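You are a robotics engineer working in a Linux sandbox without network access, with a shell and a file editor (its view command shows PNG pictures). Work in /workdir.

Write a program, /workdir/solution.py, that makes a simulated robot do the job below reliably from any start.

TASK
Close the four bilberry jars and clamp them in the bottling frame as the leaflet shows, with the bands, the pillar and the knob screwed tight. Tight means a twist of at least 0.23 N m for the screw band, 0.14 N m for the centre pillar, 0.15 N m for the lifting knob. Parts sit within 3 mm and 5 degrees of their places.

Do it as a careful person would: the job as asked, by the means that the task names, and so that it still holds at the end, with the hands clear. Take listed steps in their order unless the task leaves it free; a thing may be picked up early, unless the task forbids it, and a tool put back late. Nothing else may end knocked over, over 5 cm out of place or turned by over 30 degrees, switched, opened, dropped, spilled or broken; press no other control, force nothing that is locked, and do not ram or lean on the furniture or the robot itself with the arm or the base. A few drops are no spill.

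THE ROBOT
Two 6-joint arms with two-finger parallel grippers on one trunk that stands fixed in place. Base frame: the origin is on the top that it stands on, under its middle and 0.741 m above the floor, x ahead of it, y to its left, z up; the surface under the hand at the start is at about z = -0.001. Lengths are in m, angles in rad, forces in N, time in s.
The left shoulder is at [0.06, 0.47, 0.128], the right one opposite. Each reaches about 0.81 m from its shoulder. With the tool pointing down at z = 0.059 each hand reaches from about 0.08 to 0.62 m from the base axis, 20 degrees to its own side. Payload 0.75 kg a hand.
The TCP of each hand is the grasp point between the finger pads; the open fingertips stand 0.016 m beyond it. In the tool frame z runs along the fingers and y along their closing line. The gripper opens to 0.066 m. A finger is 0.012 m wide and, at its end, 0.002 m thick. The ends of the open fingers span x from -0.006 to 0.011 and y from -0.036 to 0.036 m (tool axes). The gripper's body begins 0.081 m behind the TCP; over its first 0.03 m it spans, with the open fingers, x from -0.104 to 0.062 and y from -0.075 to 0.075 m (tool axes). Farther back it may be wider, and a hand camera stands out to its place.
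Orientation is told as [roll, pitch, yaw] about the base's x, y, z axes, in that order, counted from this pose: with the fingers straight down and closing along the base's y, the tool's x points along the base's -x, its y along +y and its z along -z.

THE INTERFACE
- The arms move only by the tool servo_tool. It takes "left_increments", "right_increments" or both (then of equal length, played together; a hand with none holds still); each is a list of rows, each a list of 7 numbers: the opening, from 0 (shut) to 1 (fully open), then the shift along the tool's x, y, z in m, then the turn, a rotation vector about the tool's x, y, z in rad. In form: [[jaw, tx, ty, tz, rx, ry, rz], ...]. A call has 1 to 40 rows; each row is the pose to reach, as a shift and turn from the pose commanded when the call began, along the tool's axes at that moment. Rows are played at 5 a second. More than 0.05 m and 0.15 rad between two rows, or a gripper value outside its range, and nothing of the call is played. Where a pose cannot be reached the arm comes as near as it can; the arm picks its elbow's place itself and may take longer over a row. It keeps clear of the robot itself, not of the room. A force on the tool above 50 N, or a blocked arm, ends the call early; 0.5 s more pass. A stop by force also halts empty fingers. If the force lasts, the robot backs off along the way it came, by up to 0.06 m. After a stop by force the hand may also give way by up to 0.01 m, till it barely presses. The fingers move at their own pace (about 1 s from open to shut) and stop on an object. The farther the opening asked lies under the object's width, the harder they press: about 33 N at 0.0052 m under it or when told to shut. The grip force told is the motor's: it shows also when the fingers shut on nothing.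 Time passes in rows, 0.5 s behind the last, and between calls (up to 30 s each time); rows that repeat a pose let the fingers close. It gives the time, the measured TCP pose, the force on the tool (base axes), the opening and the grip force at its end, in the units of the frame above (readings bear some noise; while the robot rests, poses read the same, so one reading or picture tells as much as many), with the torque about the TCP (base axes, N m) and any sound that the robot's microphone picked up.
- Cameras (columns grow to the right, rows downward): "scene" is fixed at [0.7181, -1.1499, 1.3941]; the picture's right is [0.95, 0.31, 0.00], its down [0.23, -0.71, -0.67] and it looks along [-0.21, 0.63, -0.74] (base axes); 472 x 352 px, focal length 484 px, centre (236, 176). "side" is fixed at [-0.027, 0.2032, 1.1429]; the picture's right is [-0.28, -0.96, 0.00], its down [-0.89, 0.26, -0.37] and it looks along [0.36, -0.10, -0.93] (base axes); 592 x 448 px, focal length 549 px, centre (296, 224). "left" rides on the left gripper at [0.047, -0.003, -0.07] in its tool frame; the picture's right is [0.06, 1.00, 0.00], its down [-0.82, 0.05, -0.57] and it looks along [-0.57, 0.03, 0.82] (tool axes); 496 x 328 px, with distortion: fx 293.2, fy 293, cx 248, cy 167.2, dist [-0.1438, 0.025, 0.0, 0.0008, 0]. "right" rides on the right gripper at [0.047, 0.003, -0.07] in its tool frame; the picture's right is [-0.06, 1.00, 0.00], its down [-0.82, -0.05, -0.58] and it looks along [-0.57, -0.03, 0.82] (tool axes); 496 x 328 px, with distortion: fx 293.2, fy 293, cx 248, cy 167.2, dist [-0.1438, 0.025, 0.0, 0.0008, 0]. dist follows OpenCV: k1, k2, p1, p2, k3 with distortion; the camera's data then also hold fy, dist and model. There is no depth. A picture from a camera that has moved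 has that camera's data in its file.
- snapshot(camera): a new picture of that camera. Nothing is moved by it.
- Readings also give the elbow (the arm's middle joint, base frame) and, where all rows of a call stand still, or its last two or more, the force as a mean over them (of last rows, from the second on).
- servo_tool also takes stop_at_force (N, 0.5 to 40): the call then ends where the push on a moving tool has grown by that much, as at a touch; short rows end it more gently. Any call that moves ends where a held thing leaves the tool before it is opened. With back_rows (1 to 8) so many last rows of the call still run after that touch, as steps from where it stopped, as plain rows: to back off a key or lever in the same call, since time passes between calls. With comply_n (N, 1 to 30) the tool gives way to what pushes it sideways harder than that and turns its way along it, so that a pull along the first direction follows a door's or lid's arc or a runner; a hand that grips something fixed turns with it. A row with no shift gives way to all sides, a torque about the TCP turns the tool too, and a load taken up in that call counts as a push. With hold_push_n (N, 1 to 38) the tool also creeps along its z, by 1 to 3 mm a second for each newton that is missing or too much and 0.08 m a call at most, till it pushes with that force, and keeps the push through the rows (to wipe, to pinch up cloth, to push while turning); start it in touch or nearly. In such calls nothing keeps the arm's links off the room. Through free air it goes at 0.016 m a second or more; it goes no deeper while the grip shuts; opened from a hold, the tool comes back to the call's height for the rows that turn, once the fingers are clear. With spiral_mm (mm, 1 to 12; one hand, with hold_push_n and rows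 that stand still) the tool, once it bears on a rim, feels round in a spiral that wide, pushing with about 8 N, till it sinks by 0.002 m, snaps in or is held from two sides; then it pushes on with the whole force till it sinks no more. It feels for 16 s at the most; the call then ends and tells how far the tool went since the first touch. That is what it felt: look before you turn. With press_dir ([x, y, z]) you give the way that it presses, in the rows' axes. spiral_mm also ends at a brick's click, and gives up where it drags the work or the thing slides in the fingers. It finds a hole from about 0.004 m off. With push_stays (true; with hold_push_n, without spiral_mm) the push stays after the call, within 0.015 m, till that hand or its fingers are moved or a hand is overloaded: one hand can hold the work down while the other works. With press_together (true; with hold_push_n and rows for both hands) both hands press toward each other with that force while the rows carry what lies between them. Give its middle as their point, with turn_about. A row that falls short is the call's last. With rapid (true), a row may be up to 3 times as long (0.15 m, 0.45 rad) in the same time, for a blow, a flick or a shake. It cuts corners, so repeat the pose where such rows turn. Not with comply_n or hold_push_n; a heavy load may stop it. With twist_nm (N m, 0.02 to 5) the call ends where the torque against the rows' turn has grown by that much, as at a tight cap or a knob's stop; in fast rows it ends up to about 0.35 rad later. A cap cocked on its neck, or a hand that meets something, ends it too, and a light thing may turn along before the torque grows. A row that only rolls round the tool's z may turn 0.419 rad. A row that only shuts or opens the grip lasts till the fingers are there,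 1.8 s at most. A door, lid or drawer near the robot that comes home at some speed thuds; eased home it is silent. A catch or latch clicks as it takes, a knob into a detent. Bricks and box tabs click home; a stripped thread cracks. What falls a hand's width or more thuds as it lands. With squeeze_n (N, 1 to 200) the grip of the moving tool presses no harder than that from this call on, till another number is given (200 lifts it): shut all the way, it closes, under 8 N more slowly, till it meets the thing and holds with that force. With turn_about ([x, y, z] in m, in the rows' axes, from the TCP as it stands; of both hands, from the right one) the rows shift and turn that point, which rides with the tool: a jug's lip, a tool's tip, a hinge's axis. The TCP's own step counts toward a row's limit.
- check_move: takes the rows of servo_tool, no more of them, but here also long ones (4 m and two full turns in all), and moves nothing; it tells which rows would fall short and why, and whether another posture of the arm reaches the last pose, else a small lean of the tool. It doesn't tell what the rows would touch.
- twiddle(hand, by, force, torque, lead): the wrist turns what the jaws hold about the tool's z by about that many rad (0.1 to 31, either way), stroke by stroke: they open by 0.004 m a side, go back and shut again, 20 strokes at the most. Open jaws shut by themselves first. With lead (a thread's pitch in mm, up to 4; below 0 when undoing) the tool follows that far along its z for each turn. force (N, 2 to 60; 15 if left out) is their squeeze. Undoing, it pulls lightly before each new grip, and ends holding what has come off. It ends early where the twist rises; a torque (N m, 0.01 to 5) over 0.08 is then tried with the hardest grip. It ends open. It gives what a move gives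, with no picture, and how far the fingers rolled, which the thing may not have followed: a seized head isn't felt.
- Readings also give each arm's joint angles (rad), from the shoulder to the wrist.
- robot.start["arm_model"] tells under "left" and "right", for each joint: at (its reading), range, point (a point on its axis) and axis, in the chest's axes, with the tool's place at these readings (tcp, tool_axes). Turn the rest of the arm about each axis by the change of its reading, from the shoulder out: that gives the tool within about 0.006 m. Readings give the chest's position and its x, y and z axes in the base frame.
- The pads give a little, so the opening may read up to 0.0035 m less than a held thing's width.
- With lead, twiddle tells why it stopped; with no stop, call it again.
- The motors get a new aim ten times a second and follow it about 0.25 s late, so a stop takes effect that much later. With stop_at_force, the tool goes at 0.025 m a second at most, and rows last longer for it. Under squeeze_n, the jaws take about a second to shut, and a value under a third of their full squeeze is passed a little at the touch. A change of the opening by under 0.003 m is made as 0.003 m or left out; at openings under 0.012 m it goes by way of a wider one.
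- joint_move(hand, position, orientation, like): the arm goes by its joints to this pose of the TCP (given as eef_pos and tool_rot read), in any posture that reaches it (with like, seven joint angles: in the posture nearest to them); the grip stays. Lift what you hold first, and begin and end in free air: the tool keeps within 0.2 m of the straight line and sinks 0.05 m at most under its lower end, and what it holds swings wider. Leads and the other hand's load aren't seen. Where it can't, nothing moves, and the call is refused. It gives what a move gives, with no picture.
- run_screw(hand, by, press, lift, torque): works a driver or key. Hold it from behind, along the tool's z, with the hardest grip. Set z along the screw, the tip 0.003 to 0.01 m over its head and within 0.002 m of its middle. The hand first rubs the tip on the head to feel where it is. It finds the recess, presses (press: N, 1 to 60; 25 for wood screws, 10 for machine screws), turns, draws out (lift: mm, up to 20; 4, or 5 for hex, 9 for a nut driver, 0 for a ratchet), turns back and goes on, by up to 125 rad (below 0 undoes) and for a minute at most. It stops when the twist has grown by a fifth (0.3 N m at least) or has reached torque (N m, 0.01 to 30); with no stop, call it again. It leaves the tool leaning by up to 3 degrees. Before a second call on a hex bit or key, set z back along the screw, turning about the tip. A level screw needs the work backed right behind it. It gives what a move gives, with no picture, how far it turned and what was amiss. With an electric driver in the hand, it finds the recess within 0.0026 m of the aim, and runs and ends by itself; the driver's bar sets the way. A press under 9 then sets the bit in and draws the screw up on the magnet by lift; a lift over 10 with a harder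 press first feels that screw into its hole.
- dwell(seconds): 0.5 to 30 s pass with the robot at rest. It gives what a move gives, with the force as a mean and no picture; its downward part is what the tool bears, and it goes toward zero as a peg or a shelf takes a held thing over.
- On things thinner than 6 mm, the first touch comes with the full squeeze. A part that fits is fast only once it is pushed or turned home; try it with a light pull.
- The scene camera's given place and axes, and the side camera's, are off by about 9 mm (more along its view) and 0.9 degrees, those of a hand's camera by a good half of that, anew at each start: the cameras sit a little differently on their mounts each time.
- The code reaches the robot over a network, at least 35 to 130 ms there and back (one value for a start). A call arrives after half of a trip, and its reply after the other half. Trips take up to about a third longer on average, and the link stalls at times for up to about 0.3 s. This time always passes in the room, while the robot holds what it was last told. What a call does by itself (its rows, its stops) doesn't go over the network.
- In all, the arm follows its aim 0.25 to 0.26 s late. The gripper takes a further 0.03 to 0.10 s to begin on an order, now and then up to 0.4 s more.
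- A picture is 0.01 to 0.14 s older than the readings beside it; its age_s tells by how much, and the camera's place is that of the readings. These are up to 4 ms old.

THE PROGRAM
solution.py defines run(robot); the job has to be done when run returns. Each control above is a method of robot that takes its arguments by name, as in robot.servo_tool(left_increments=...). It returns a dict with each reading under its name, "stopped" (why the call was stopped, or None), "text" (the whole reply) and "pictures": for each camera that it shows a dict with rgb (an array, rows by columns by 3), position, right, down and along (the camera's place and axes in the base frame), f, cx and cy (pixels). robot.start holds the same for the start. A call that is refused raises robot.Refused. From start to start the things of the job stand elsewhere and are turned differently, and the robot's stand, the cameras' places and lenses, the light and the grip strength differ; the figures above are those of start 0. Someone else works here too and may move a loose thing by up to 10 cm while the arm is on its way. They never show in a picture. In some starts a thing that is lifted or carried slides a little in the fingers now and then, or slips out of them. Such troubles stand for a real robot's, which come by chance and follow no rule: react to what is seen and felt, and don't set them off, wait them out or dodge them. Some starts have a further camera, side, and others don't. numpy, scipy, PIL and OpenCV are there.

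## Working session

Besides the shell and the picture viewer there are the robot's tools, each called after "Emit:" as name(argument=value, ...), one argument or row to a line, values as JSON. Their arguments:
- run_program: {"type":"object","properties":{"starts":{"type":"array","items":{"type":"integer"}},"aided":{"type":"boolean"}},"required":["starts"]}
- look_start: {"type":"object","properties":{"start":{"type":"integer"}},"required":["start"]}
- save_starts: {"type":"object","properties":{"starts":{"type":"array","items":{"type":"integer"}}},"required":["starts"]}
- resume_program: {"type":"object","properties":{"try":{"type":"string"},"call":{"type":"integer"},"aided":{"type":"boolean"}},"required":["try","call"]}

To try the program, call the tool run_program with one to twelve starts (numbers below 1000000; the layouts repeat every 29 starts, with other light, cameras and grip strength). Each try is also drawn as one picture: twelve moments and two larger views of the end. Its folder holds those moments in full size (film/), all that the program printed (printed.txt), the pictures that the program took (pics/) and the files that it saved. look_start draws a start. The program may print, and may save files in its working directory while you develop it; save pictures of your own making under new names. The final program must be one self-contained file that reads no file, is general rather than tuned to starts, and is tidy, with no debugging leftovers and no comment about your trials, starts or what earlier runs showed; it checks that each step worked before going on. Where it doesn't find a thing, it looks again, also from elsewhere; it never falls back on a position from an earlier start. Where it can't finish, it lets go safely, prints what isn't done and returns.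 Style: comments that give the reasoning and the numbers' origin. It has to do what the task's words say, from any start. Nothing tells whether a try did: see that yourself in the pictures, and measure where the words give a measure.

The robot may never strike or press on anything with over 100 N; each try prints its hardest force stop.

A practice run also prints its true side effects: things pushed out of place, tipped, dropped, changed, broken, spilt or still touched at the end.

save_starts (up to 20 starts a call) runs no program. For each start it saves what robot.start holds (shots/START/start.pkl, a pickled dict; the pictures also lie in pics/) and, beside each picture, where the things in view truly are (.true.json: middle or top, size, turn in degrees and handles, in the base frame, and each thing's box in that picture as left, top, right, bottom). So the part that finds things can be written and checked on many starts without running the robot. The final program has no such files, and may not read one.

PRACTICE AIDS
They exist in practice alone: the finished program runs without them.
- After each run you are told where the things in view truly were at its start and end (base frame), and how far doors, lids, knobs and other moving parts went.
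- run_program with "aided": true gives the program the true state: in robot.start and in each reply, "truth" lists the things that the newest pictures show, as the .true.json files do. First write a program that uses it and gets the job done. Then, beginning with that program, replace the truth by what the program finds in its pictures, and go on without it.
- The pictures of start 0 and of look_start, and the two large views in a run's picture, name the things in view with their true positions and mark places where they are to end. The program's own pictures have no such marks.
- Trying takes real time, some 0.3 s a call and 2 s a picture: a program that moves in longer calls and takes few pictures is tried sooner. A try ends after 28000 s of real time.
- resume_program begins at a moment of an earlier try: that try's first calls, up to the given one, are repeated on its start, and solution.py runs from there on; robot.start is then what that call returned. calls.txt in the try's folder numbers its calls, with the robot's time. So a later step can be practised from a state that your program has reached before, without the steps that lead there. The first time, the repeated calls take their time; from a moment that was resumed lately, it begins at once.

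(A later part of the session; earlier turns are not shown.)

Emit:
run_program(
  starts=[1028,1029,1030,1031,1032,1033,1034,1035,1036,1037,1038,1039],
)

```text
start 1028: the program ran to its end; ended at 1945 s after 978 calls; force stops 0; side effects: none; picture: runs/053_start1028/film.png
truly, at the start (base frame, m): bottling frame middle [0.315, 0.015, 0.021], turned -104.0 degrees; bilberry jar middle [0.251, 0.399, 0.038], turned 159.0 degrees; sealing ring middle [0.232, -0.135, 0.024], turned -108.0 degrees; glass disc middle [0.497, -0.315, 0.004], turned 136.0 degrees; bilberry jar middle [0.322, 0.286, 0.038], turned 123.0 degrees; sealing ring middle [0.302, -0.158, 0.024], turned -108.0 degrees; glass disc middle [0.243, -0.261, 0.004], turned 68.0 degrees; bilberry jar middle [0.469, 0.146, 0.038], turned 75.0 degrees; sealing ring middle [0.373, -0.181, 0.024], turned -108.0 degrees; glass disc middle [0.112, -0.307, 0.004], turned -145.0 degrees; bilberry jar middle [0.137, 0.239, 0.038], turned 171.0 degrees; sealing ring middle [0.443, -0.204, 0.024], turned -108.0 degrees; glass disc middle [0.402, -0.317, 0.004], turned 11.0 degrees; keeper plate middle [0.482, 0.42, 0.009], turned -102.0 degrees; screw band middle [0.196, -0.339, 0.008], turned -170.0 degrees; screw band middle [0.279, -0.368, 0.008], turned 25.0 degrees
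truly, at the end (base frame, m): bottling frame middle [0.315, 0.015, 0.021], turned -104.0 degrees; bilberry jar middle [0.383, 0.056, 0.045], turned 164.0 degrees; sealing ring middle [0.383, 0.056, 0.084], turned -6.0 degrees; glass disc middle [0.383, 0.055, 0.085], turned 180.0 degrees; bilberry jar middle [0.274, 0.083, 0.045], turned 75.0 degrees; sealing ring middle [0.355, -0.054, 0.084], turned -19.0 degrees; glass disc middle [0.275, 0.083, 0.085], turned 95.0 degrees; bilberry jar middle [0.356, -0.053, 0.045], turned -15.0 degrees; sealing ring middle [0.247, -0.026, 0.084], turned -22.0 degrees; glass disc middle [0.247, -0.027, 0.085], turned -161.0 degrees; bilberry jar middle [0.247, -0.026, 0.045], turned 165.0 degrees; sealing ring middle [0.274, 0.082, 0.085], turned 14.0 degrees; glass disc middle [0.355, -0.053, 0.085], turned 54.0 degrees; keeper plate middle [0.315, 0.016, 0.106], turned -119.0 degrees; screw band middle [0.274, 0.083, 0.083], turned 89.0 degrees; screw band middle [0.356, -0.053, 0.083], turned 59.0 degrees
Trying again, because the fingers did not close properly on the sealing ring.
The screw band is tight: 0.40 N m after 2.0 turns.
The screw band is tight: 0.50 N m after 2.0 turns.
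The screw band is tight: 0.38 N m after 2.4 turns.
The screw band is tight: 0.41 N m after 2.0 turns.
The centre pillar is tight: 0.22 N m after 3.0 turns.
The lifting knob is tight: 0.21 N m after 6.0 turns.

start 1029: the program ran to its end; ended at 2054 s after 1032 calls; force stops 0; side effects: none; picture: runs/053_start1029/film.png
truly, at the start (base frame, m): bottling frame middle [0.357, 0.069, 0.02], turned -103.0 degrees; bilberry jar middle [0.29, 0.256, 0.038], turned 160.0 degrees; sealing ring middle [0.265, -0.063, 0.023], turned -103.0 degrees; glass disc middle [0.343, -0.17, 0.004], turned -137.0 degrees; bilberry jar middle [0.158, 0.071, 0.038], turned -95.0 degrees; sealing ring middle [0.337, -0.08, 0.023], turned -103.0 degrees; glass disc middle [0.297, -0.389, 0.004], turned 97.0 degrees; bilberry jar middle [0.525, 0.071, 0.038], turned 130.0 degrees; sealing ring middle [0.41, -0.096, 0.023], turned -103.0 degrees; glass disc middle [0.076, -0.093, 0.004], turned 71.0 degrees; bilberry jar middle [0.377, 0.246, 0.038], turned -165.0 degrees; sealing ring middle [0.482, -0.113, 0.023], turned -103.0 degrees; glass disc middle [0.577, -0.266, 0.004], turned -169.0 degrees; keeper plate middle [0.502, 0.377, 0.008], turned 169.0 degrees; screw band middle [0.162, -0.231, 0.007], turned -145.0 degrees; screw band middle [0.116, 0.0, 0.007], turned -1.0 degrees
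truly, at the end (base frame, m): bottling frame middle [0.356, 0.07, 0.02], turned -102.0 degrees; bilberry jar middle [0.314, 0.137, 0.045], turned 166.0 degrees; sealing ring middle [0.423, 0.113, 0.084], turned -1.0 degrees; glass disc middle [0.289, 0.028, 0.085], turned -138.0 degrees; bilberry jar middle [0.423, 0.113, 0.045], turned -14.0 degrees; sealing ring middle [0.399, 0.003, 0.084], turned 133.0 degrees; glass disc middle [0.398, 0.003, 0.085], turned 137.0 degrees; bilberry jar middle [0.399, 0.003, 0.045], turned 167.0 degrees; sealing ring middle [0.314, 0.136, 0.084], turned 12.0 degrees; glass disc middle [0.423, 0.112, 0.085], turned -157.0 degrees; bilberry jar middle [0.29, 0.028, 0.045], turned 76.0 degrees; sealing ring middle [0.29, 0.028, 0.084], turned -165.0 degrees; glass disc middle [0.313, 0.137, 0.085], turned -128.0 degrees; keeper plate middle [0.357, 0.071, 0.106], turned 165.0 degrees; screw band middle [0.29, 0.028, 0.083], turned -152.0 degrees; screw band middle [0.314, 0.137, 0.083], turned -72.0 degrees
The screw band is tight: 0.34 N m after 2.0 turns.
The screw band is tight: 0.34 N m after 2.5 turns.
The screw band is tight: 0.47 N m after 2.0 turns.
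The screw band is tight: 0.39 N m after 2.0 turns.
The centre pillar is tight: 0.20 N m after 3.0 turns.
The lifting knob is tight: 0.22 N m after 6.0 turns.

start 1030: the program ran to its end; ended at 2201 s after 1066 calls; force stops 0; side effects: none; picture: runs/053_start1030/film.png
truly, at the start (base frame, m): bottling frame middle [0.365, 0.107, 0.021], turned -86.0 degrees; bilberry jar middle [0.158, 0.12, 0.039], turned 123.0 degrees; sealing ring middle [0.316, -0.062, 0.024], turned -90.0 degrees; glass disc middle [0.531, 0.142, 0.004], turned -40.0 degrees; bilberry jar middle [0.269, 0.319, 0.039], turned 117.0 degrees; sealing ring middle [0.39, -0.062, 0.024], turned -90.0 degrees; glass disc middle [0.222, -0.059, 0.004], turned -86.0 degrees; bilberry jar middle [0.163, 0.363, 0.039], turned -171.0 degrees; sealing ring middle [0.464, -0.062, 0.024], turned -90.0 degrees; glass disc middle [0.214, 0.035, 0.004], turned 113.0 degrees; bilberry jar middle [0.432, 0.301, 0.039], turned -171.0 degrees; sealing ring middle [0.538, -0.062, 0.024], turned -90.0 degrees; glass disc middle [0.468, -0.236, 0.004], turned -3.0 degrees; keeper plate middle [0.463, 0.505, 0.009], turned 55.0 degrees; screw band middle [0.288, -0.315, 0.008], turned -60.0 degrees; screw band middle [0.215, -0.153, 0.008], turned -46.0 degrees
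truly, at the end (base frame, m): bottling frame middle [0.364, 0.108, 0.021], turned -86.0 degrees; bilberry jar middle [0.312, 0.049, 0.046], turned 93.0 degrees; sealing ring middle [0.305, 0.161, 0.085], turned 45.0 degrees; glass disc middle [0.304, 0.161, 0.086], turned 95.0 degrees; bilberry jar middle [0.423, 0.056, 0.046], turned 94.0 degrees; sealing ring middle [0.417, 0.168, 0.085], turned 61.0 degrees; glass disc middle [0.416, 0.168, 0.086], turned -87.0 degrees; bilberry jar middle [0.305, 0.161, 0.046], turned 93.0 degrees; sealing ring middle [0.312, 0.049, 0.085], turned 44.0 degrees; glass disc middle [0.423, 0.057, 0.086], turned 49.0 degrees; bilberry jar middle [0.417, 0.168, 0.046], turned -177.0 degrees; sealing ring middle [0.423, 0.057, 0.085], turned 157.0 degrees; glass disc middle [0.311, 0.049, 0.086], turned 26.0 degrees; keeper plate middle [0.364, 0.109, 0.107], turned -39.0 degrees; screw band middle [0.312, 0.049, 0.084], turned -8.0 degrees; screw band middle [0.423, 0.056, 0.084], turned -148.0 degrees
Trying again, because the sealing ring is not where it was.
The screw band is tight: 0.33 N m after 2.0 turns.
The screw band is tight: 0.34 N m after 2.0 turns.
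The screw band is tight: 0.33 N m after 2.4 turns.
The screw band is tight: 0.33 N m after 2.1 turns.
The centre pillar is tight: 0.20 N m after 3.0 turns.
The lifting knob is tight: 0.21 N m after 6.1 turns.

start 1031: the program ran to its end; ended at 2209 s after 1070 calls; force stops 0; side effects: none; picture: runs/053_start1031/film.png
truly, at the start (base frame, m): bottling frame middle [0.331, 0.116, 0.02], turned -109.0 degrees; bilberry jar middle [0.18, 0.315, 0.037], turned 4.0 degrees; sealing ring middle [0.265, -0.053, 0.023], turned -97.0 degrees; glass disc middle [0.601, -0.288, 0.003], turned -53.0 degrees; bilberry jar middle [0.29, 0.379, 0.037], turned 1.0 degrees; sealing ring middle [0.339, -0.062, 0.023], turned -97.0 degrees; glass disc middle [0.135, -0.052, 0.003], turned 36.0 degrees; bilberry jar middle [0.558, 0.308, 0.037], turned 73.0 degrees; sealing ring middle [0.412, -0.071, 0.023], turned -97.0 degrees; glass disc middle [0.348, -0.155, 0.003], turned -108.0 degrees; bilberry jar middle [0.529, 0.119, 0.037], turned -93.0 degrees; sealing ring middle [0.486, -0.08, 0.023], turned -97.0 degrees; glass disc middle [0.411, -0.238, 0.003], turned 63.0 degrees; keeper plate middle [0.495, 0.504, 0.008], turned 73.0 degrees; screw band middle [0.287, -0.289, 0.007], turned -86.0 degrees; screw band middle [0.217, -0.15, 0.007], turned 121.0 degrees
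truly, at the end (base frame, m): bottling frame middle [0.332, 0.115, 0.02], turned -109.0 degrees; bilberry jar middle [0.261, 0.081, 0.044], turned 69.0 degrees; sealing ring middle [0.298, 0.186, 0.084], turned 20.0 degrees; glass disc middle [0.366, 0.044, 0.085], turned -11.0 degrees; bilberry jar middle [0.298, 0.186, 0.044], turned -20.0 degrees; sealing ring middle [0.403, 0.149, 0.084], turned 51.0 degrees; glass disc middle [0.298, 0.186, 0.085], turned 52.0 degrees; bilberry jar middle [0.403, 0.149, 0.044], turned -21.0 degrees; sealing ring middle [0.26, 0.081, 0.084], turned 20.0 degrees; glass disc middle [0.404, 0.149, 0.085], turned -58.0 degrees; bilberry jar middle [0.366, 0.043, 0.044], turned -21.0 degrees; sealing ring middle [0.366, 0.044, 0.084], turned -131.0 degrees; glass disc middle [0.26, 0.081, 0.085], turned 166.0 degrees; keeper plate middle [0.331, 0.115, 0.105], turned 49.0 degrees; screw band middle [0.298, 0.186, 0.083], turned -18.0 degrees; screw band middle [0.261, 0.081, 0.083], turned 145.0 degrees
Trying again, because the fingers did not close properly on the sealing ring.
Trying again, because the glass disc sits askew.
The screw band is tight: 0.40 N m after 2.0 turns.
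The screw band is tight: 0.34 N m after 2.1 turns.
The screw band is tight: 0.41 N m after 2.0 turns.
The screw band is tight: 0.40 N m after 2.1 turns.
The centre pillar is tight: 0.22 N m after 3.0 turns.
The lifting knob is tight: 0.22 N m after 6.0 turns.

start 1032: the program ran to its end; ended at 2028 s after 1005 calls; force stops 0; side effects: none; picture: runs/053_start1032/film.png
truly, at the start (base frame, m): bottling frame middle [0.346, 0.07, 0.018], turned -84.0 degrees; bilberry jar middle [0.153, 0.311, 0.036], turned -141.0 degrees; sealing ring middle [0.316, -0.137, 0.021], turned -92.0 degrees; glass disc middle [0.179, 0.146, 0.001], turned -1.0 degrees; bilberry jar middle [0.553, 0.392, 0.036], turned -137.0 degrees; sealing ring middle [0.39, -0.139, 0.021], turned -92.0 degrees; glass disc middle [0.389, -0.241, 0.001], turned 32.0 degrees; bilberry jar middle [0.516, 0.031, 0.036], turned 36.0 degrees; sealing ring middle [0.464, -0.141, 0.021], turned -92.0 degrees; glass disc middle [0.429, -0.315, 0.001], turned 65.0 degrees; bilberry jar middle [0.315, 0.274, 0.036], turned 62.0 degrees; sealing ring middle [0.538, -0.143, 0.021], turned -92.0 degrees; glass disc middle [0.214, -0.209, 0.001], turned 157.0 degrees; keeper plate middle [0.294, 0.59, 0.006], turned -81.0 degrees; screw band middle [0.197, -0.334, 0.005], turned -2.0 degrees; screw band middle [0.101, -0.072, 0.005], turned -111.0 degrees
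truly, at the end (base frame, m): bottling frame middle [0.346, 0.071, 0.018], turned -84.0 degrees; bilberry jar middle [0.284, 0.12, 0.043], turned -175.0 degrees; sealing ring middle [0.284, 0.12, 0.082], turned -10.0 degrees; glass disc middle [0.395, 0.132, 0.083], turned -20.0 degrees; bilberry jar middle [0.296, 0.009, 0.043], turned 96.0 degrees; sealing ring middle [0.395, 0.132, 0.082], turned 37.0 degrees; glass disc middle [0.284, 0.12, 0.083], turned 73.0 degrees; bilberry jar middle [0.407, 0.021, 0.043], turned 5.0 degrees; sealing ring middle [0.297, 0.009, 0.082], turned -20.0 degrees; bilberry jar middle [0.395, 0.132, 0.043], turned 95.0 degrees; sealing ring middle [0.407, 0.02, 0.082], turned 41.0 degrees; glass disc middle [0.407, 0.02, 0.083], turned 156.0 degrees; keeper plate middle [0.346, 0.07, 0.104], turned 156.0 degrees; screw band middle [0.296, 0.009, 0.081], turned 6.0 degrees; screw band middle [0.284, 0.12, 0.081], turned 79.0 degrees; screw band middle [0.395, 0.132, 0.081], turned -129.0 degrees
Trying again, because the sealing ring is not where it was.
The screw band is tight: 0.40 N m after 2.0 turns.
The screw band is tight: 0.38 N m after 2.1 turns.
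The screw band is tight: 0.36 N m after 2.0 turns.
The screw band is tight: 0.33 N m after 2.1 turns.
The centre pillar is tight: 0.20 N m after 3.0 turns.
The lifting knob is tight: 0.21 N m after 6.0 turns.

start 1033: the program ran to its end; ended at 2004 s after 974 calls; force stops 0; side effects: none; picture: runs/053_start1033/film.png
truly, at the start (base frame, m): bottling frame middle [0.256, 0.095, 0.019], turned -7.0 degrees; bilberry jar middle [0.317, 0.36, 0.036], turned -9.0 degrees; sealing ring middle [0.228, -0.067, 0.022], turned -99.0 degrees; glass disc middle [0.174, -0.343, 0.002], turned 168.0 degrees; bilberry jar middle [0.519, 0.331, 0.036], turned -108.0 degrees; sealing ring middle [0.301, -0.078, 0.022], turned -99.0 degrees; glass disc middle [0.186, -0.144, 0.002], turned 100.0 degrees; bilberry jar middle [0.491, 0.218, 0.036], turned -6.0 degrees; sealing ring middle [0.374, -0.089, 0.022], turned -99.0 degrees; glass disc middle [0.101, -0.207, 0.002], turned 1.0 degrees; bilberry jar middle [0.218, 0.333, 0.036], turned -119.0 degrees; sealing ring middle [0.448, -0.1, 0.022], turned -99.0 degrees; glass disc middle [0.506, -0.298, 0.002], turned -166.0 degrees; keeper plate middle [0.293, 0.574, 0.007], turned 97.0 degrees; screw band middle [0.414, -0.316, 0.006], turned 82.0 degrees; screw band middle [0.306, -0.163, 0.006], turned -18.0 degrees
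truly, at the end (base frame, m): bottling frame middle [0.255, 0.096, 0.019], turned -7.0 degrees; bilberry jar middle [0.207, 0.158, 0.043], turned -97.0 degrees; sealing ring middle [0.207, 0.158, 0.083], turned -145.0 degrees; glass disc middle [0.193, 0.047, 0.083], turned -160.0 degrees; bilberry jar middle [0.192, 0.047, 0.043], turned 172.0 degrees; sealing ring middle [0.317, 0.144, 0.083], turned -160.0 degrees; glass disc middle [0.318, 0.143, 0.083], turned 147.0 degrees; bilberry jar middle [0.303, 0.033, 0.043], turned -8.0 degrees; sealing ring middle [0.192, 0.047, 0.083], turned -85.0 degrees; glass disc middle [0.304, 0.032, 0.083], turned -11.0 degrees; bilberry jar middle [0.317, 0.144, 0.043], turned 172.0 degrees; glass disc middle [0.207, 0.157, 0.083], turned -121.0 degrees; keeper plate middle [0.255, 0.095, 0.104], turned -12.0 degrees; screw band middle [0.192, 0.047, 0.082], turned 120.0 degrees; screw band middle [0.303, 0.033, 0.082], turned -43.0 degrees; screw band middle [0.207, 0.158, 0.082], turned 168.0 degrees
Trying again, because the jar slipped out of the fingers.
The screw band is tight: 0.40 N m after 2.0 turns.
The screw band is tight: 0.42 N m after 2.0 turns.
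The screw band is tight: 0.42 N m after 2.0 turns.
The screw band is tight: 0.41 N m after 2.0 turns.
The centre pillar is tight: 0.20 N m after 3.0 turns.
The lifting knob is tight: 0.22 N m after 6.0 turns.

start 1034: the program ran to its end; ended at 2029 s after 1019 calls; force stops 0; side effects: none; picture: runs/053_start1034/film.png
truly, at the start (base frame, m): bottling frame middle [0.318, 0.051, 0.02], turned -79.0 degrees; bilberry jar middle [0.106, 0.032, 0.037], turned -140.0 degrees; sealing ring middle [0.305, -0.105, 0.023], turned -81.0 degrees; glass disc middle [0.548, -0.157, 0.003], turned 21.0 degrees; bilberry jar middle [0.087, 0.237, 0.037], turned -114.0 degrees; sealing ring middle [0.379, -0.093, 0.023], turned -81.0 degrees; glass disc middle [0.13, -0.051, 0.003], turned 43.0 degrees; bilberry jar middle [0.455, 0.145, 0.037], turned 79.0 degrees; sealing ring middle [0.452, -0.082, 0.023], turned -81.0 degrees; glass disc middle [0.193, -0.281, 0.003], turned 113.0 degrees; bilberry jar middle [0.18, 0.197, 0.037], turned -86.0 degrees; sealing ring middle [0.525, -0.071, 0.023], turned -81.0 degrees; glass disc middle [0.509, -0.296, 0.003], turned -89.0 degrees; keeper plate middle [0.36, 0.575, 0.008], turned 170.0 degrees; screw band middle [0.276, -0.379, 0.007], turned 3.0 degrees; screw band middle [0.552, -0.367, 0.007], turned 9.0 degrees
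truly, at the end (base frame, m): bottling frame middle [0.317, 0.053, 0.02], turned -79.0 degrees; bilberry jar middle [0.272, -0.013, 0.044], turned -79.0 degrees; sealing ring middle [0.251, 0.097, 0.084], turned 22.0 degrees; glass disc middle [0.251, 0.098, 0.084], turned 17.0 degrees; bilberry jar middle [0.36, 0.119, 0.044], turned -79.0 degrees; sealing ring middle [0.382, 0.009, 0.084], turned 14.0 degrees; glass disc middle [0.361, 0.119, 0.084], turned 73.0 degrees; bilberry jar middle [0.383, 0.009, 0.044], turned 11.0 degrees; sealing ring middle [0.273, -0.013, 0.084], turned 6.0 degrees; glass disc middle [0.272, -0.013, 0.084], turned 115.0 degrees; bilberry jar middle [0.251, 0.097, 0.044], turned -170.0 degrees; sealing ring middle [0.361, 0.119, 0.084], turned 169.0 degrees; glass disc middle [0.383, 0.009, 0.084], turned -48.0 degrees; keeper plate middle [0.316, 0.053, 0.105], turned 72.0 degrees; screw band middle [0.272, -0.013, 0.083], turned 24.0 degrees; screw band middle [0.251, 0.097, 0.083], turned 107.0 degrees
Trying again, because the fingers did not close properly on the sealing ring.
The screw band is tight: 0.39 N m after 2.0 turns.
The screw band is tight: 0.36 N m after 2.0 turns.
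The screw band is tight: 0.45 N m after 2.0 turns.
The screw band is tight: 0.35 N m after 2.0 turns.
The centre pillar is tight: 0.22 N m after 3.0 turns.
The lifting knob is tight: 0.31 N m after 6.1 turns.

start 1035: the program ran to its end; ended at 1961 s after 969 calls; force stops 0; side effects: none; picture: runs/053_start1035/film.png
truly, at the start (base frame, m): bottling frame middle [0.326, 0.009, 0.02], turned -100.0 degrees; bilberry jar middle [0.317, 0.253, 0.037], turned -52.0 degrees; sealing ring middle [0.27, -0.171, 0.023], turned -92.0 degrees; glass disc middle [0.115, 0.006, 0.003], turned -76.0 degrees; bilberry jar middle [0.513, 0.328, 0.037], turned -18.0 degrees; sealing ring middle [0.344, -0.174, 0.023], turned -92.0 degrees; glass disc middle [0.29, -0.265, 0.003], turned 177.0 degrees; bilberry jar middle [0.507, 0.025, 0.037], turned -84.0 degrees; sealing ring middle [0.418, -0.176, 0.023], turned -92.0 degrees; glass disc middle [0.297, -0.386, 0.003], turned 146.0 degrees; bilberry jar middle [0.548, 0.173, 0.037], turned -61.0 degrees; sealing ring middle [0.492, -0.179, 0.023], turned -92.0 degrees; glass disc middle [0.638, -0.314, 0.003], turned -1.0 degrees; keeper plate middle [0.333, 0.463, 0.008], turned 177.0 degrees; screw band middle [0.177, -0.172, 0.007], turned 152.0 degrees; screw band middle [0.457, -0.474, 0.007], turned 133.0 degrees
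truly, at the end (base frame, m): bottling frame middle [0.326, 0.009, 0.02], turned -100.0 degrees; bilberry jar middle [0.28, 0.074, 0.044], turned -102.0 degrees; sealing ring middle [0.371, -0.056, 0.083], turned -23.0 degrees; glass disc middle [0.39, 0.055, 0.084], turned 11.0 degrees; bilberry jar middle [0.371, -0.056, 0.044], turned -102.0 degrees; sealing ring middle [0.28, 0.074, 0.083], turned -9.0 degrees; glass disc middle [0.371, -0.056, 0.084], turned 176.0 degrees; bilberry jar middle [0.39, 0.054, 0.044], turned -12.0 degrees; sealing ring middle [0.261, -0.037, 0.083], turned -21.0 degrees; glass disc middle [0.261, -0.037, 0.084], turned -170.0 degrees; bilberry jar middle [0.261, -0.036, 0.044], turned 169.0 degrees; sealing ring middle [0.39, 0.055, 0.083], turned -156.0 degrees; glass disc middle [0.28, 0.073, 0.084], turned 39.0 degrees; keeper plate middle [0.326, 0.009, 0.105], turned 160.0 degrees; screw band middle [0.261, -0.036, 0.082], turned 174.0 degrees; screw band middle [0.28, 0.074, 0.082], turned -144.0 degrees
Trying again, because the jar is not where it was.
The screw band is tight: 0.32 N m after 2.0 turns.
The screw band is tight: 0.40 N m after 2.0 turns.
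The screw band is tight: 0.33 N m after 2.1 turns.
The screw band is tight: 0.34 N m after 2.1 turns.
The centre pillar is tight: 0.20 N m after 3.0 turns.
The lifting knob is tight: 0.22 N m after 6.0 turns.

start 1036: the program ran to its end; ended at 2262 s after 1093 calls; force stops 1, the hardest at 50 N; side effects: none; picture: runs/053_start1036/film.png
truly, at the start (base frame, m): bottling frame middle [0.261, 0.158, 0.015], turned -99.0 degrees; bilberry jar middle [0.257, 0.457, 0.032], turned -94.0 degrees; sealing ring middle [0.216, 0.007, 0.018], turned -103.0 degrees; glass disc middle [0.426, 0.031, -0.002], turned -93.0 degrees; bilberry jar middle [0.474, 0.212, 0.032], turned -127.0 degrees; sealing ring middle [0.288, -0.01, 0.018], turned -103.0 degrees; glass disc middle [0.381, -0.234, -0.002], turned 73.0 degrees; bilberry jar middle [0.353, 0.348, 0.032], turned 103.0 degrees; sealing ring middle [0.36, -0.027, 0.018], turned -103.0 degrees; glass disc middle [0.291, -0.221, -0.002], turned 64.0 degrees; bilberry jar middle [0.442, 0.437, 0.032], turned -63.0 degrees; sealing ring middle [0.432, -0.044, 0.018], turned -103.0 degrees; glass disc middle [0.56, -0.283, -0.002], turned -113.0 degrees; keeper plate middle [0.363, 0.643, 0.003], turned -111.0 degrees; screw band middle [0.106, -0.04, 0.002], turned -177.0 degrees; screw band middle [0.116, -0.179, 0.002], turned 119.0 degrees
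truly, at the end (base frame, m): bottling frame middle [0.26, 0.158, 0.015], turned -99.0 degrees; bilberry jar middle [0.197, 0.111, 0.039], turned 171.0 degrees; sealing ring middle [0.324, 0.205, 0.078], turned -129.0 degrees; glass disc middle [0.325, 0.204, 0.079], turned -38.0 degrees; bilberry jar middle [0.324, 0.205, 0.039], turned -99.0 degrees; sealing ring middle [0.214, 0.222, 0.078], turned 149.0 degrees; glass disc middle [0.213, 0.222, 0.079], turned 145.0 degrees; bilberry jar middle [0.307, 0.095, 0.039], turned -10.0 degrees; sealing ring middle [0.308, 0.095, 0.078], turned -132.0 degrees; glass disc middle [0.307, 0.096, 0.079], turned 81.0 degrees; bilberry jar middle [0.214, 0.222, 0.039], turned 170.0 degrees; sealing ring middle [0.196, 0.111, 0.078], turned 148.0 degrees; glass disc middle [0.196, 0.111, 0.079], turned 5.0 degrees; keeper plate middle [0.26, 0.159, 0.1], turned -158.0 degrees; screw band middle [0.214, 0.222, 0.077], turned -5.0 degrees; screw band middle [0.307, 0.095, 0.077], turned 141.0 degrees
Trying again, because the jar is not where it was.
Trying again, because the sealing ring sits askew.
Trying again, because the sealing ring sits askew.
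The screw band is tight: 0.33 N m after 2.0 turns.
The screw band is tight: 0.36 N m after 2.0 turns.
The screw band is tight: 0.36 N m after 2.0 turns.
The screw band is tight: 0.38 N m after 2.0 turns.
The centre pillar is tight: 0.20 N m after 3.0 turns.
The lifting knob is tight: 0.23 N m after 6.0 turns.

start 1037: the program ran to its end; ended at 2201 s after 1117 calls; force stops 0; side effects: none; picture: runs/053_start1037/film.png
truly, at the start (base frame, m): bottling frame middle [0.373, 0.03, 0.017], turned -94.0 degrees; bilberry jar middle [0.166, 0.078, 0.035], turned 36.0 degrees; sealing ring middle [0.323, -0.142, 0.02], turned -90.0 degrees; glass disc middle [0.181, -0.028, 0.0], turned -107.0 degrees; bilberry jar middle [0.28, 0.303, 0.035], turned -34.0 degrees; sealing ring middle [0.397, -0.141, 0.02], turned -90.0 degrees; glass disc middle [0.367, -0.22, 0.0], turned 107.0 degrees; bilberry jar middle [0.504, 0.243, 0.035], turned 14.0 degrees; sealing ring middle [0.471, -0.141, 0.02], turned -90.0 degrees; glass disc middle [0.576, -0.22, 0.0], turned -111.0 degrees; bilberry jar middle [0.415, 0.247, 0.035], turned -6.0 degrees; sealing ring middle [0.545, -0.141, 0.02], turned -90.0 degrees; glass disc middle [0.554, 0.042, 0.0], turned 94.0 degrees; keeper plate middle [0.435, 0.518, 0.005], turned 73.0 degrees; screw band middle [0.256, -0.369, 0.004], turned 68.0 degrees; screw band middle [0.096, -0.063, 0.004], turned 5.0 degrees
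truly, at the end (base frame, m): bottling frame middle [0.373, 0.031, 0.017], turned -94.0 degrees; bilberry jar middle [0.425, -0.029, 0.042], turned -4.0 degrees; sealing ring middle [0.321, 0.091, 0.081], turned 14.0 degrees; glass disc middle [0.321, 0.091, 0.082], turned -82.0 degrees; bilberry jar middle [0.321, 0.091, 0.042], turned -5.0 degrees; sealing ring middle [0.425, -0.029, 0.081], turned -29.0 degrees; glass disc middle [0.313, -0.021, 0.082], turned 74.0 degrees; bilberry jar middle [0.313, -0.021, 0.042], turned -95.0 degrees; sealing ring middle [0.313, -0.021, 0.081], turned -17.0 degrees; glass disc middle [0.424, -0.029, 0.082], turned -156.0 degrees; bilberry jar middle [0.432, 0.083, 0.042], turned -4.0 degrees; sealing ring middle [0.432, 0.082, 0.081], turned 17.0 degrees; glass disc middle [0.432, 0.083, 0.082], turned 95.0 degrees; keeper plate middle [0.373, 0.031, 0.103], turned -34.0 degrees; screw band middle [0.313, -0.021, 0.08], turned 92.0 degrees; screw band middle [0.321, 0.091, 0.08], turned -167.0 degrees
Trying again, because the jar slipped out of the fingers.
The screw band is tight: 0.35 N m after 2.0 turns.
The screw band is tight: 0.39 N m after 2.0 turns.
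The screw band is tight: 0.32 N m after 2.1 turns.
The screw band is tight: 0.32 N m after 2.0 turns.
The centre pillar is tight: 0.21 N m after 3.0 turns.
The lifting knob is tight: 0.22 N m after 6.0 turns.

start 1038: the program ran to its end; ended at 2514 s after 1280 calls; force stops 0; side effects: none; picture: runs/053_start1038/film.png
truly, at the start (base frame, m): bottling frame middle [0.371, 0.008, 0.023], turned -98.0 degrees; bilberry jar middle [0.418, 0.173, 0.041], turned -47.0 degrees; sealing ring middle [0.285, -0.13, 0.026], turned -99.0 degrees; glass disc middle [0.376, -0.24, 0.006], turned -97.0 degrees; bilberry jar middle [0.299, 0.332, 0.041], turned 128.0 degrees; sealing ring middle [0.358, -0.141, 0.026], turned -99.0 degrees; glass disc middle [0.176, 0.07, 0.006], turned 6.0 degrees; bilberry jar middle [0.324, 0.196, 0.041], turned -95.0 degrees; sealing ring middle [0.431, -0.152, 0.026], turned -99.0 degrees; glass disc middle [0.638, -0.252, 0.006], turned 139.0 degrees; bilberry jar middle [0.417, 0.289, 0.041], turned -147.0 degrees; sealing ring middle [0.504, -0.163, 0.026], turned -99.0 degrees; glass disc middle [0.126, -0.238, 0.006], turned -140.0 degrees; keeper plate middle [0.334, 0.517, 0.011], turned -44.0 degrees; screw band middle [0.557, -0.371, 0.01], turned 179.0 degrees; screw band middle [0.465, -0.329, 0.01], turned 93.0 degrees
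truly, at the end (base frame, m): bottling frame middle [0.369, 0.01, 0.023], turned -98.0 degrees; bilberry jar middle [0.433, 0.058, 0.048], turned -10.0 degrees; sealing ring middle [0.433, 0.058, 0.087], turned 18.0 degrees; glass disc middle [0.306, -0.036, 0.088], turned -98.0 degrees; bilberry jar middle [0.417, -0.053, 0.048], turned 80.0 degrees; sealing ring middle [0.306, -0.036, 0.087], turned 170.0 degrees; glass disc middle [0.432, 0.058, 0.088], turned -29.0 degrees; bilberry jar middle [0.306, -0.036, 0.048], turned 171.0 degrees; sealing ring middle [0.417, -0.053, 0.087], turned -9.0 degrees; glass disc middle [0.322, 0.074, 0.088], turned 141.0 degrees; bilberry jar middle [0.322, 0.074, 0.048], turned 172.0 degrees; sealing ring middle [0.322, 0.074, 0.087], turned -6.0 degrees; glass disc middle [0.417, -0.053, 0.088], turned -172.0 degrees; keeper plate middle [0.369, 0.011, 0.109], turned -158.0 degrees; screw band middle [0.322, 0.074, 0.086], turned 130.0 degrees; screw band middle [0.417, -0.053, 0.086], turned 118.0 degrees
Trying again, because the jar needs another grip.
Trying again, because the jar needs another grip.
Trying again, because the sealing ring sits askew.
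Trying again, because the glass disc is not where it was.
The screw band is tight: 0.40 N m after 2.0 turns.
The screw band is tight: 0.33 N m after 2.1 turns.
The screw band is tight: 0.35 N m after 2.4 turns.
The screw band is tight: 0.37 N m after 2.1 turns.
The centre pillar is tight: 0.26 N m after 3.0 turns.
The lifting knob is tight: 0.22 N m after 6.0 turns.

start 1039: the program ran to its end; ended at 2082 s after 975 calls; force stops 0; side effects: none; picture: runs/053_start1039/film.png
truly, at the start (base frame, m): bottling frame middle [0.221, 0.136, 0.013], turned 177.0 degrees; bilberry jar middle [0.412, 0.13, 0.031], turned 118.0 degrees; sealing ring middle [0.24, -0.066, 0.016], turned -97.0 degrees; glass disc middle [0.25, -0.181, -0.003], turned 55.0 degrees; bilberry jar middle [0.541, 0.205, 0.031], turned 78.0 degrees; sealing ring middle [0.314, -0.075, 0.016], turned -97.0 degrees; glass disc middle [0.293, -0.323, -0.003], turned 37.0 degrees; bilberry jar middle [0.33, 0.279, 0.031], turned 163.0 degrees; sealing ring middle [0.387, -0.085, 0.016], turned -97.0 degrees; glass disc middle [0.117, -0.043, -0.003], turned -65.0 degrees; bilberry jar middle [0.546, 0.348, 0.031], turned 23.0 degrees; sealing ring middle [0.46, -0.095, 0.016], turned -97.0 degrees; glass disc middle [0.527, -0.174, -0.003], turned -79.0 degrees; keeper plate middle [0.359, 0.607, 0.001], turned -131.0 degrees; screw band middle [0.426, -0.246, 0.0], turned 174.0 degrees; screw band middle [0.108, -0.202, 0.0], turned -1.0 degrees
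truly, at the end (base frame, m): bottling frame middle [0.221, 0.137, 0.013], turned 177.0 degrees; bilberry jar middle [0.279, 0.189, 0.038], turned 86.0 degrees; sealing ring middle [0.168, 0.196, 0.077], turned -144.0 degrees; glass disc middle [0.279, 0.189, 0.078], turned 68.0 degrees; bilberry jar middle [0.273, 0.078, 0.038], turned 176.0 degrees; sealing ring middle [0.279, 0.19, 0.077], turned -54.0 degrees; glass disc middle [0.162, 0.084, 0.078], turned 80.0 degrees; bilberry jar middle [0.168, 0.196, 0.038], turned 176.0 degrees; sealing ring middle [0.162, 0.084, 0.077], turned -84.0 degrees; glass disc middle [0.168, 0.196, 0.078], turned 8.0 degrees; bilberry jar middle [0.162, 0.084, 0.038], turned -95.0 degrees; sealing ring middle [0.273, 0.078, 0.077], turned -55.0 degrees; glass disc middle [0.273, 0.078, 0.078], turned -52.0 degrees; keeper plate middle [0.221, 0.136, 0.099], turned 121.0 degrees; screw band middle [0.168, 0.196, 0.076], turned -118.0 degrees; screw band middle [0.162, 0.084, 0.076], turned -9.0 degrees
Trying again, because the jar is not where it was.
Trying again, because the jar needs another grip.
Trying again, because the jar needs another grip.
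The screw band is tight: 0.40 N m after 2.0 turns.
The screw band is tight: 0.37 N m after 2.0 turns.
The screw band is tight: 0.33 N m after 2.0 turns.
The screw band is tight: 0.36 N m after 2.0 turns.
The centre pillar is tight: 0.20 N m after 3.0 turns.
The lifting knob is tight: 0.21 N m after 6.0 turns.
```

```bash
cd /workdir; rm -rf /tmp/src_053; cp -r src /tmp/src_053; cat > pr <<'E'
#!/usr/bin/env python3
import sys,glob,re
for d in sorted(glob.glob('/workdir/runs/%s*'%sys.argv[1])):
    o=[]
    for l in open(d+'/printed.txt'):
        m=re.match(r'The \w+ (\w+) is tight: (\S+) N m after (\S+)',l)
        o.append('%s%s/%s'%(m[1][0].upper(),m[2][1:],m[3]) if m else '['+re.sub('Trying again, because |the |sealing |glass |screw |bottling ','',l.strip())[:110]+']')
    print(d.split('start')[1],*o)
E
chmod +x pr; ./pr 053
```

```text
1028 [fingers did not close properly on ring.] B.40/2.0 B.50/2.0 B.38/2.4 B.41/2.0 P.22/3.0 K.21/6.0
1029 B.34/2.0 B.34/2.5 B.47/2.0 B.39/2.0 P.20/3.0 K.22/6.0
1030 [ring is not where it was.] B.33/2.0 B.34/2.0 B.33/2.4 B.33/2.1 P.20/3.0 K.21/6.1
1031 [fingers did not close properly on ring.] [disc sits askew.] B.40/2.0 B.34/2.1 B.41/2.0 B.40/2.1 P.22/3.0 K.22/6.0
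1032 [ring is not where it was.] B.40/2.0 B.38/2.1 B.36/2.0 B.33/2.1 P.20/3.0 K.21/6.0
1033 [jar slipped out of fingers.] B.40/2.0 B.42/2.0 B.42/2.0 B.41/2.0 P.20/3.0 K.22/6.0
1034 [fingers did not close properly on ring.] B.39/2.0 B.36/2.0 B.45/2.0 B.35/2.0 P.22/3.0 K.31/6.1
1035 [jar is not where it was.] B.32/2.0 B.40/2.0 B.33/2.1 B.34/2.1 P.20/3.0 K.22/6.0
1036 [jar is not where it was.] [ring sits askew.] [ring sits askew.] B.33/2.0 B.36/2.0 B.36/2.0 B.38/2.0 P.20/3.0 K.23/6.0
1037 [jar slipped out of fingers.] B.35/2.0 B.39/2.0 B.32/2.1 B.32/2.0 P.21/3.0 K.22/6.0
1038 [jar needs another grip.] [jar needs another grip.] [ring sits askew.] [disc is not where it was.] B.40/2.0 B.33/2.1 B.35/2.4 B.37/2.1 P.26/3.0 K.22/6.0
1039 [jar is not where it was.] [jar needs another grip.] [jar needs another grip.] B.40/2.0 B.37/2.0 B.33/2.0 B.36/2.0 P.20/3.0 K.21/6.0
```

```bash
cd /workdir && ls -d runs/053* && ls runs/053_start1028 runs/053_start1028/film && wc -l solution.py && cat mont.py
```

```text
runs/053_start1028
runs/053_start1029
runs/053_start1030
runs/053_start1031
runs/053_start1032
runs/053_start1033
runs/053_start1034
runs/053_start1035
runs/053_start1036
runs/053_start1037
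runs/053_start1038
runs/053_start1039
runs/053_start1028:
calls.txt
film
film.png
pics
printed.txt
solution.py

runs/053_start1028/film:
00_0s.png
01_52s.png
02_114s.png
03_185s.png
04_292s.png
05_465s.png
06_649s.png
07_902s.png
08_1122s.png
09_1381s.png
10_1626s.png
11_1945s.png
2110 solution.py
import sys, cv2, numpy as np
def mont(files, out, cols=2, scale=1.0, crop=None):
    ims=[]
    for f in files:
        im=cv2.imread(f) if isinstance(f,str) else f
        if im is None: continue
        if crop: im=im[crop[1]:crop[3],crop[0]:crop[2]]
        im=cv2.resize(im,None,fx=scale,fy=scale,interpolation=cv2.INTER_CUBIC if scale>1 else cv2.INTER_AREA)
        if isinstance(f,str): cv2.putText(im,f[-28:],(3,12),0,0.4,(0,255,255),1)
        ims.append(im)
    h=max(i.shape[0] for i in ims); w=max(i.shape[1] for i in ims)
    rows=(len(ims)+cols-1)//cols
    M=np.zeros((rows*h,cols*w,3),np.uint8)
    for k,i in enumerate(ims):
        M[k//cols*h:k//cols*h+i.shape[0],k%cols*w:k%cols*w+i.shape[1]]=i
    cv2.imwrite(out,M)
if __name__=='__main__':
    mont(sys.argv[4:],sys.argv[1],int(sys.argv[2]),float(sys.argv[3]))
```

View /workdir/runs/053_start1028/film.png

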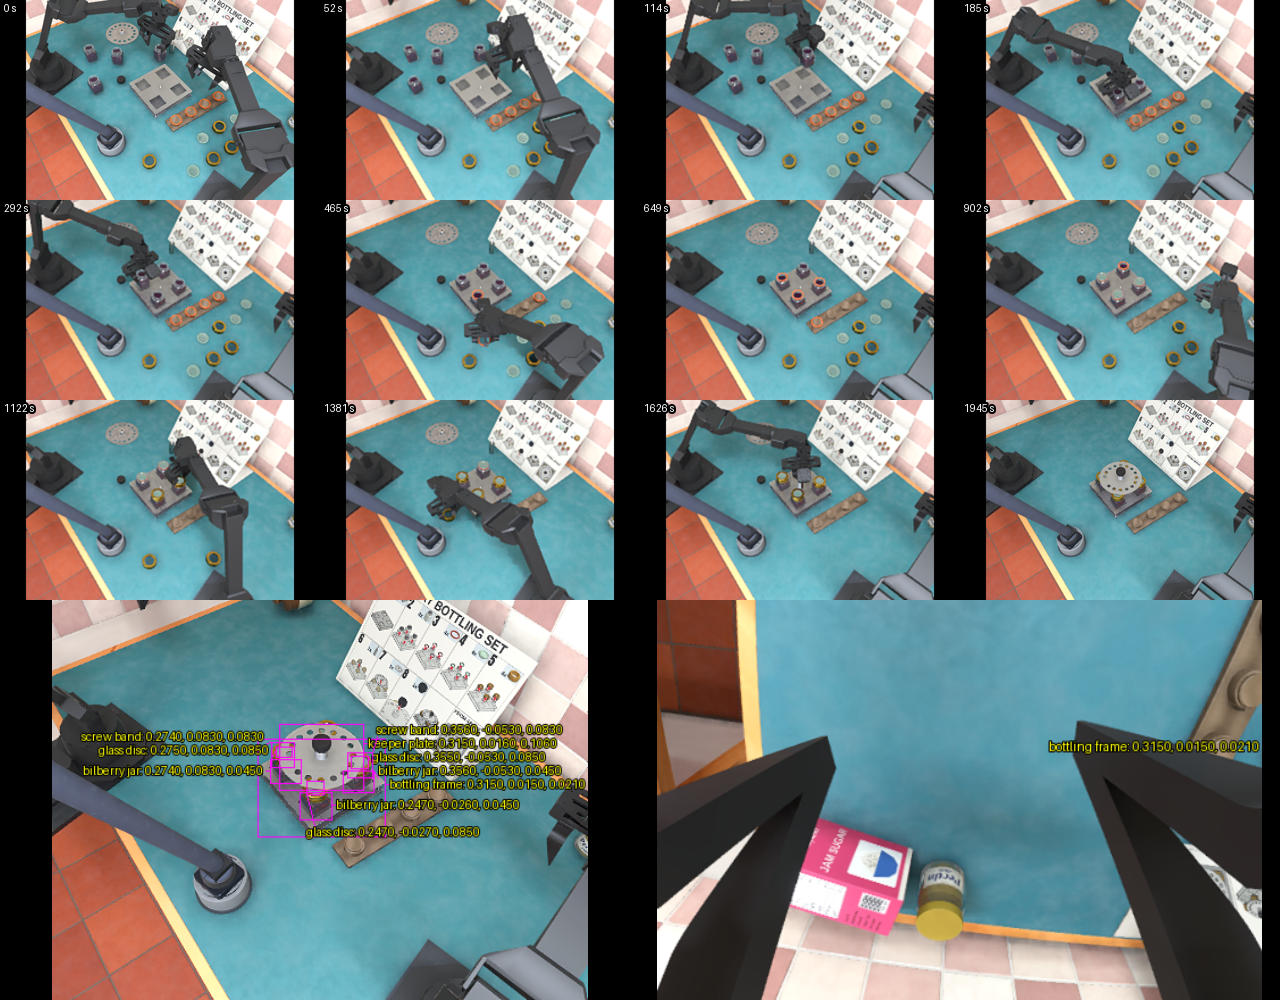

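```bash
cd /workdir && cmp solution.py runs/053_start1028/solution.py && echo same; python3 -c "
import cv2
im=cv2.imread('runs/053_start1028/film.png');print(im.shape)
im=cv2.imread('runs/053_start1028/film/11_1945s.png');print(im.shape)"
```

```text
same
(1000, 1280, 3)
(400, 640, 3)
```

```bash
cd /workdir && python3 mont.py /tmp/end053.png 3 0.9 $(for d in runs/053_start*; do ls $d/film/11_*; done)
```

```text
(no output)
```

View /tmp/end053.png

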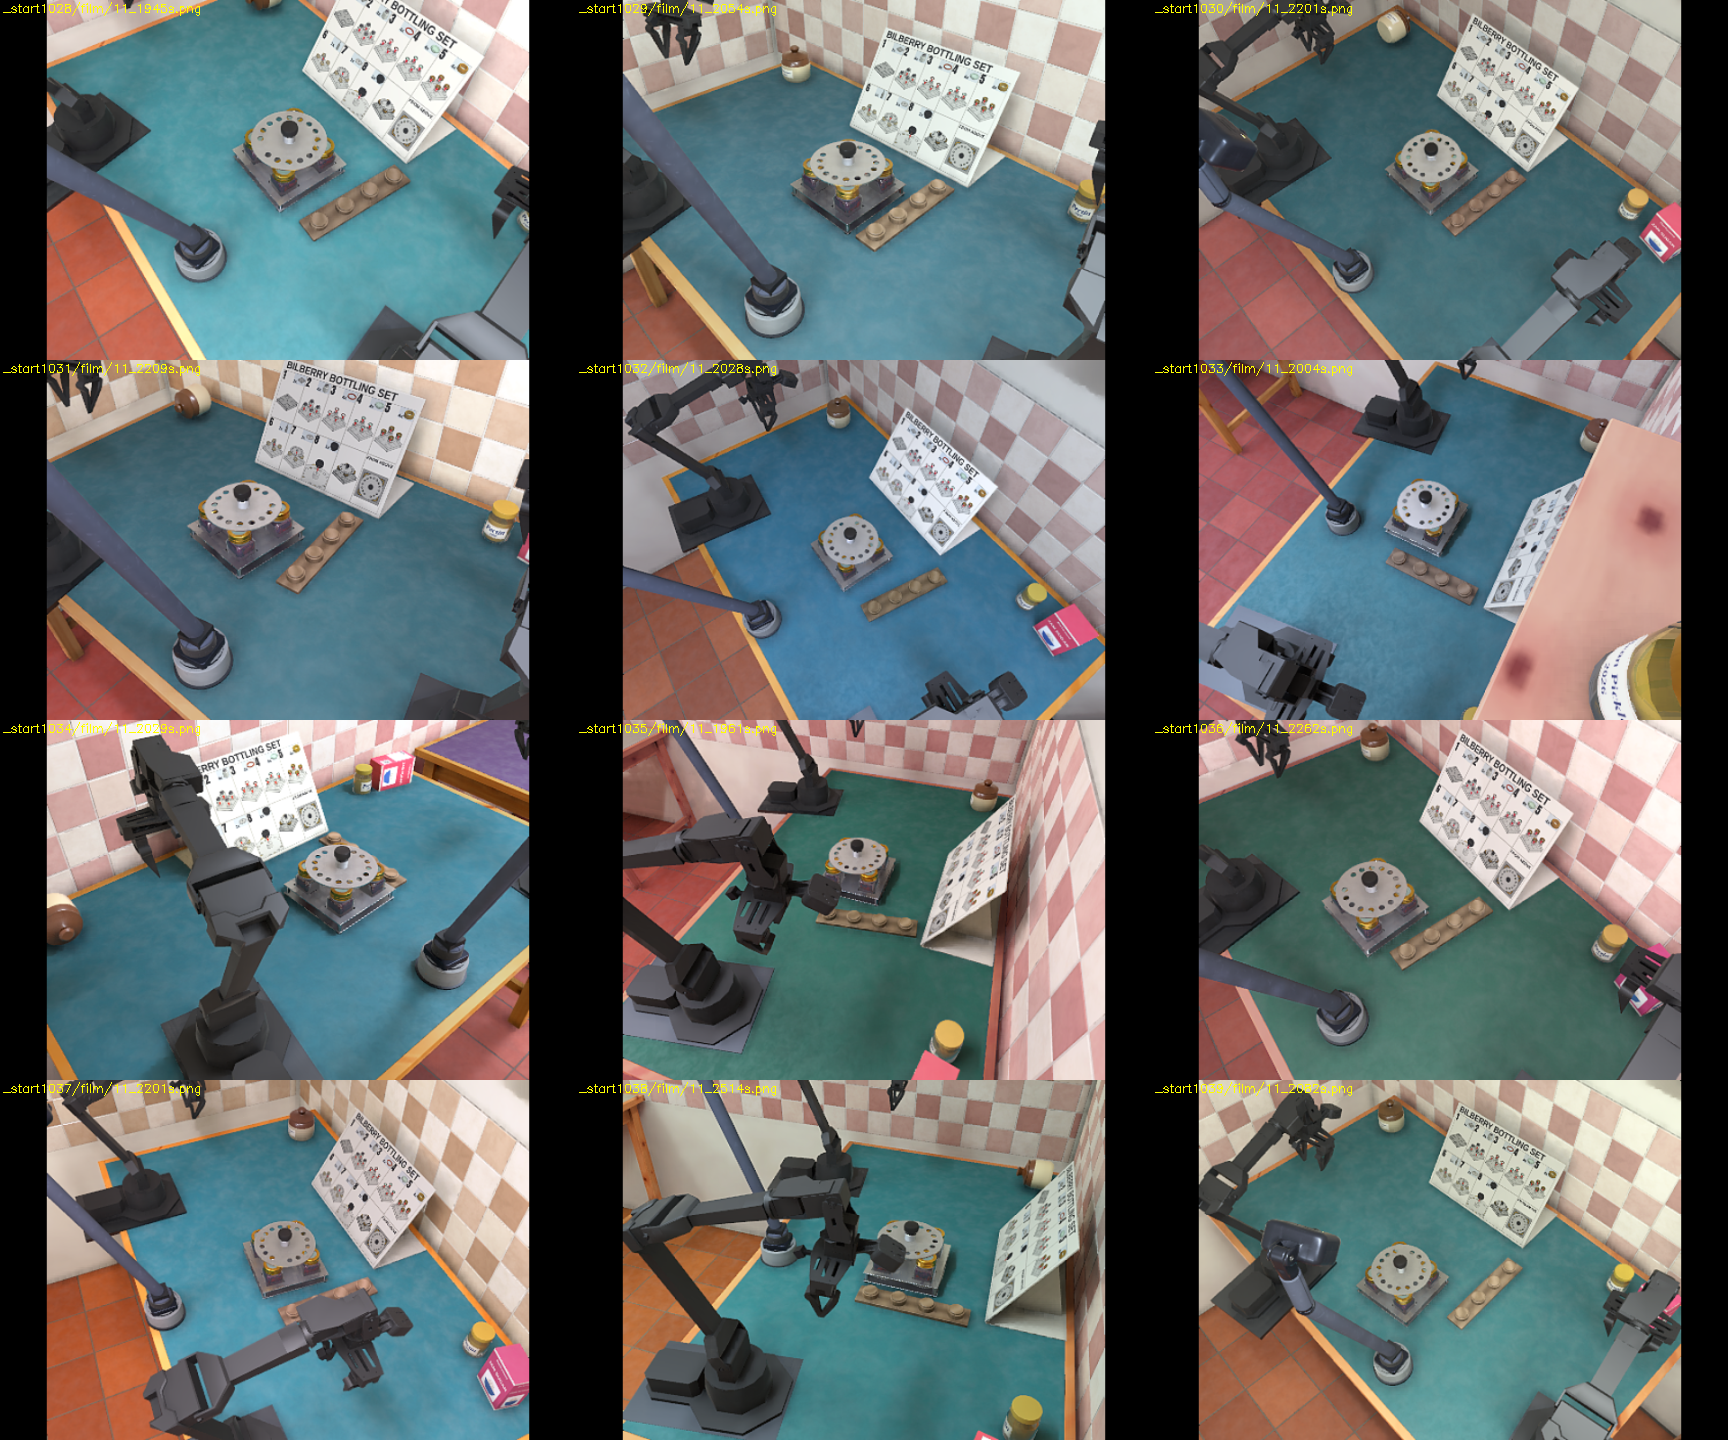

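```bash
cd /workdir && python3 mont.py /tmp/crock.png 4 0.7 $(for s in 1030 1031 1034 1038; do ls runs/053_start$s/film/00_*; done) $(for s in 1030 1031 1034 1038; do ls runs/053_start$s/film/11_*; done)
```

```text
(no output)
```

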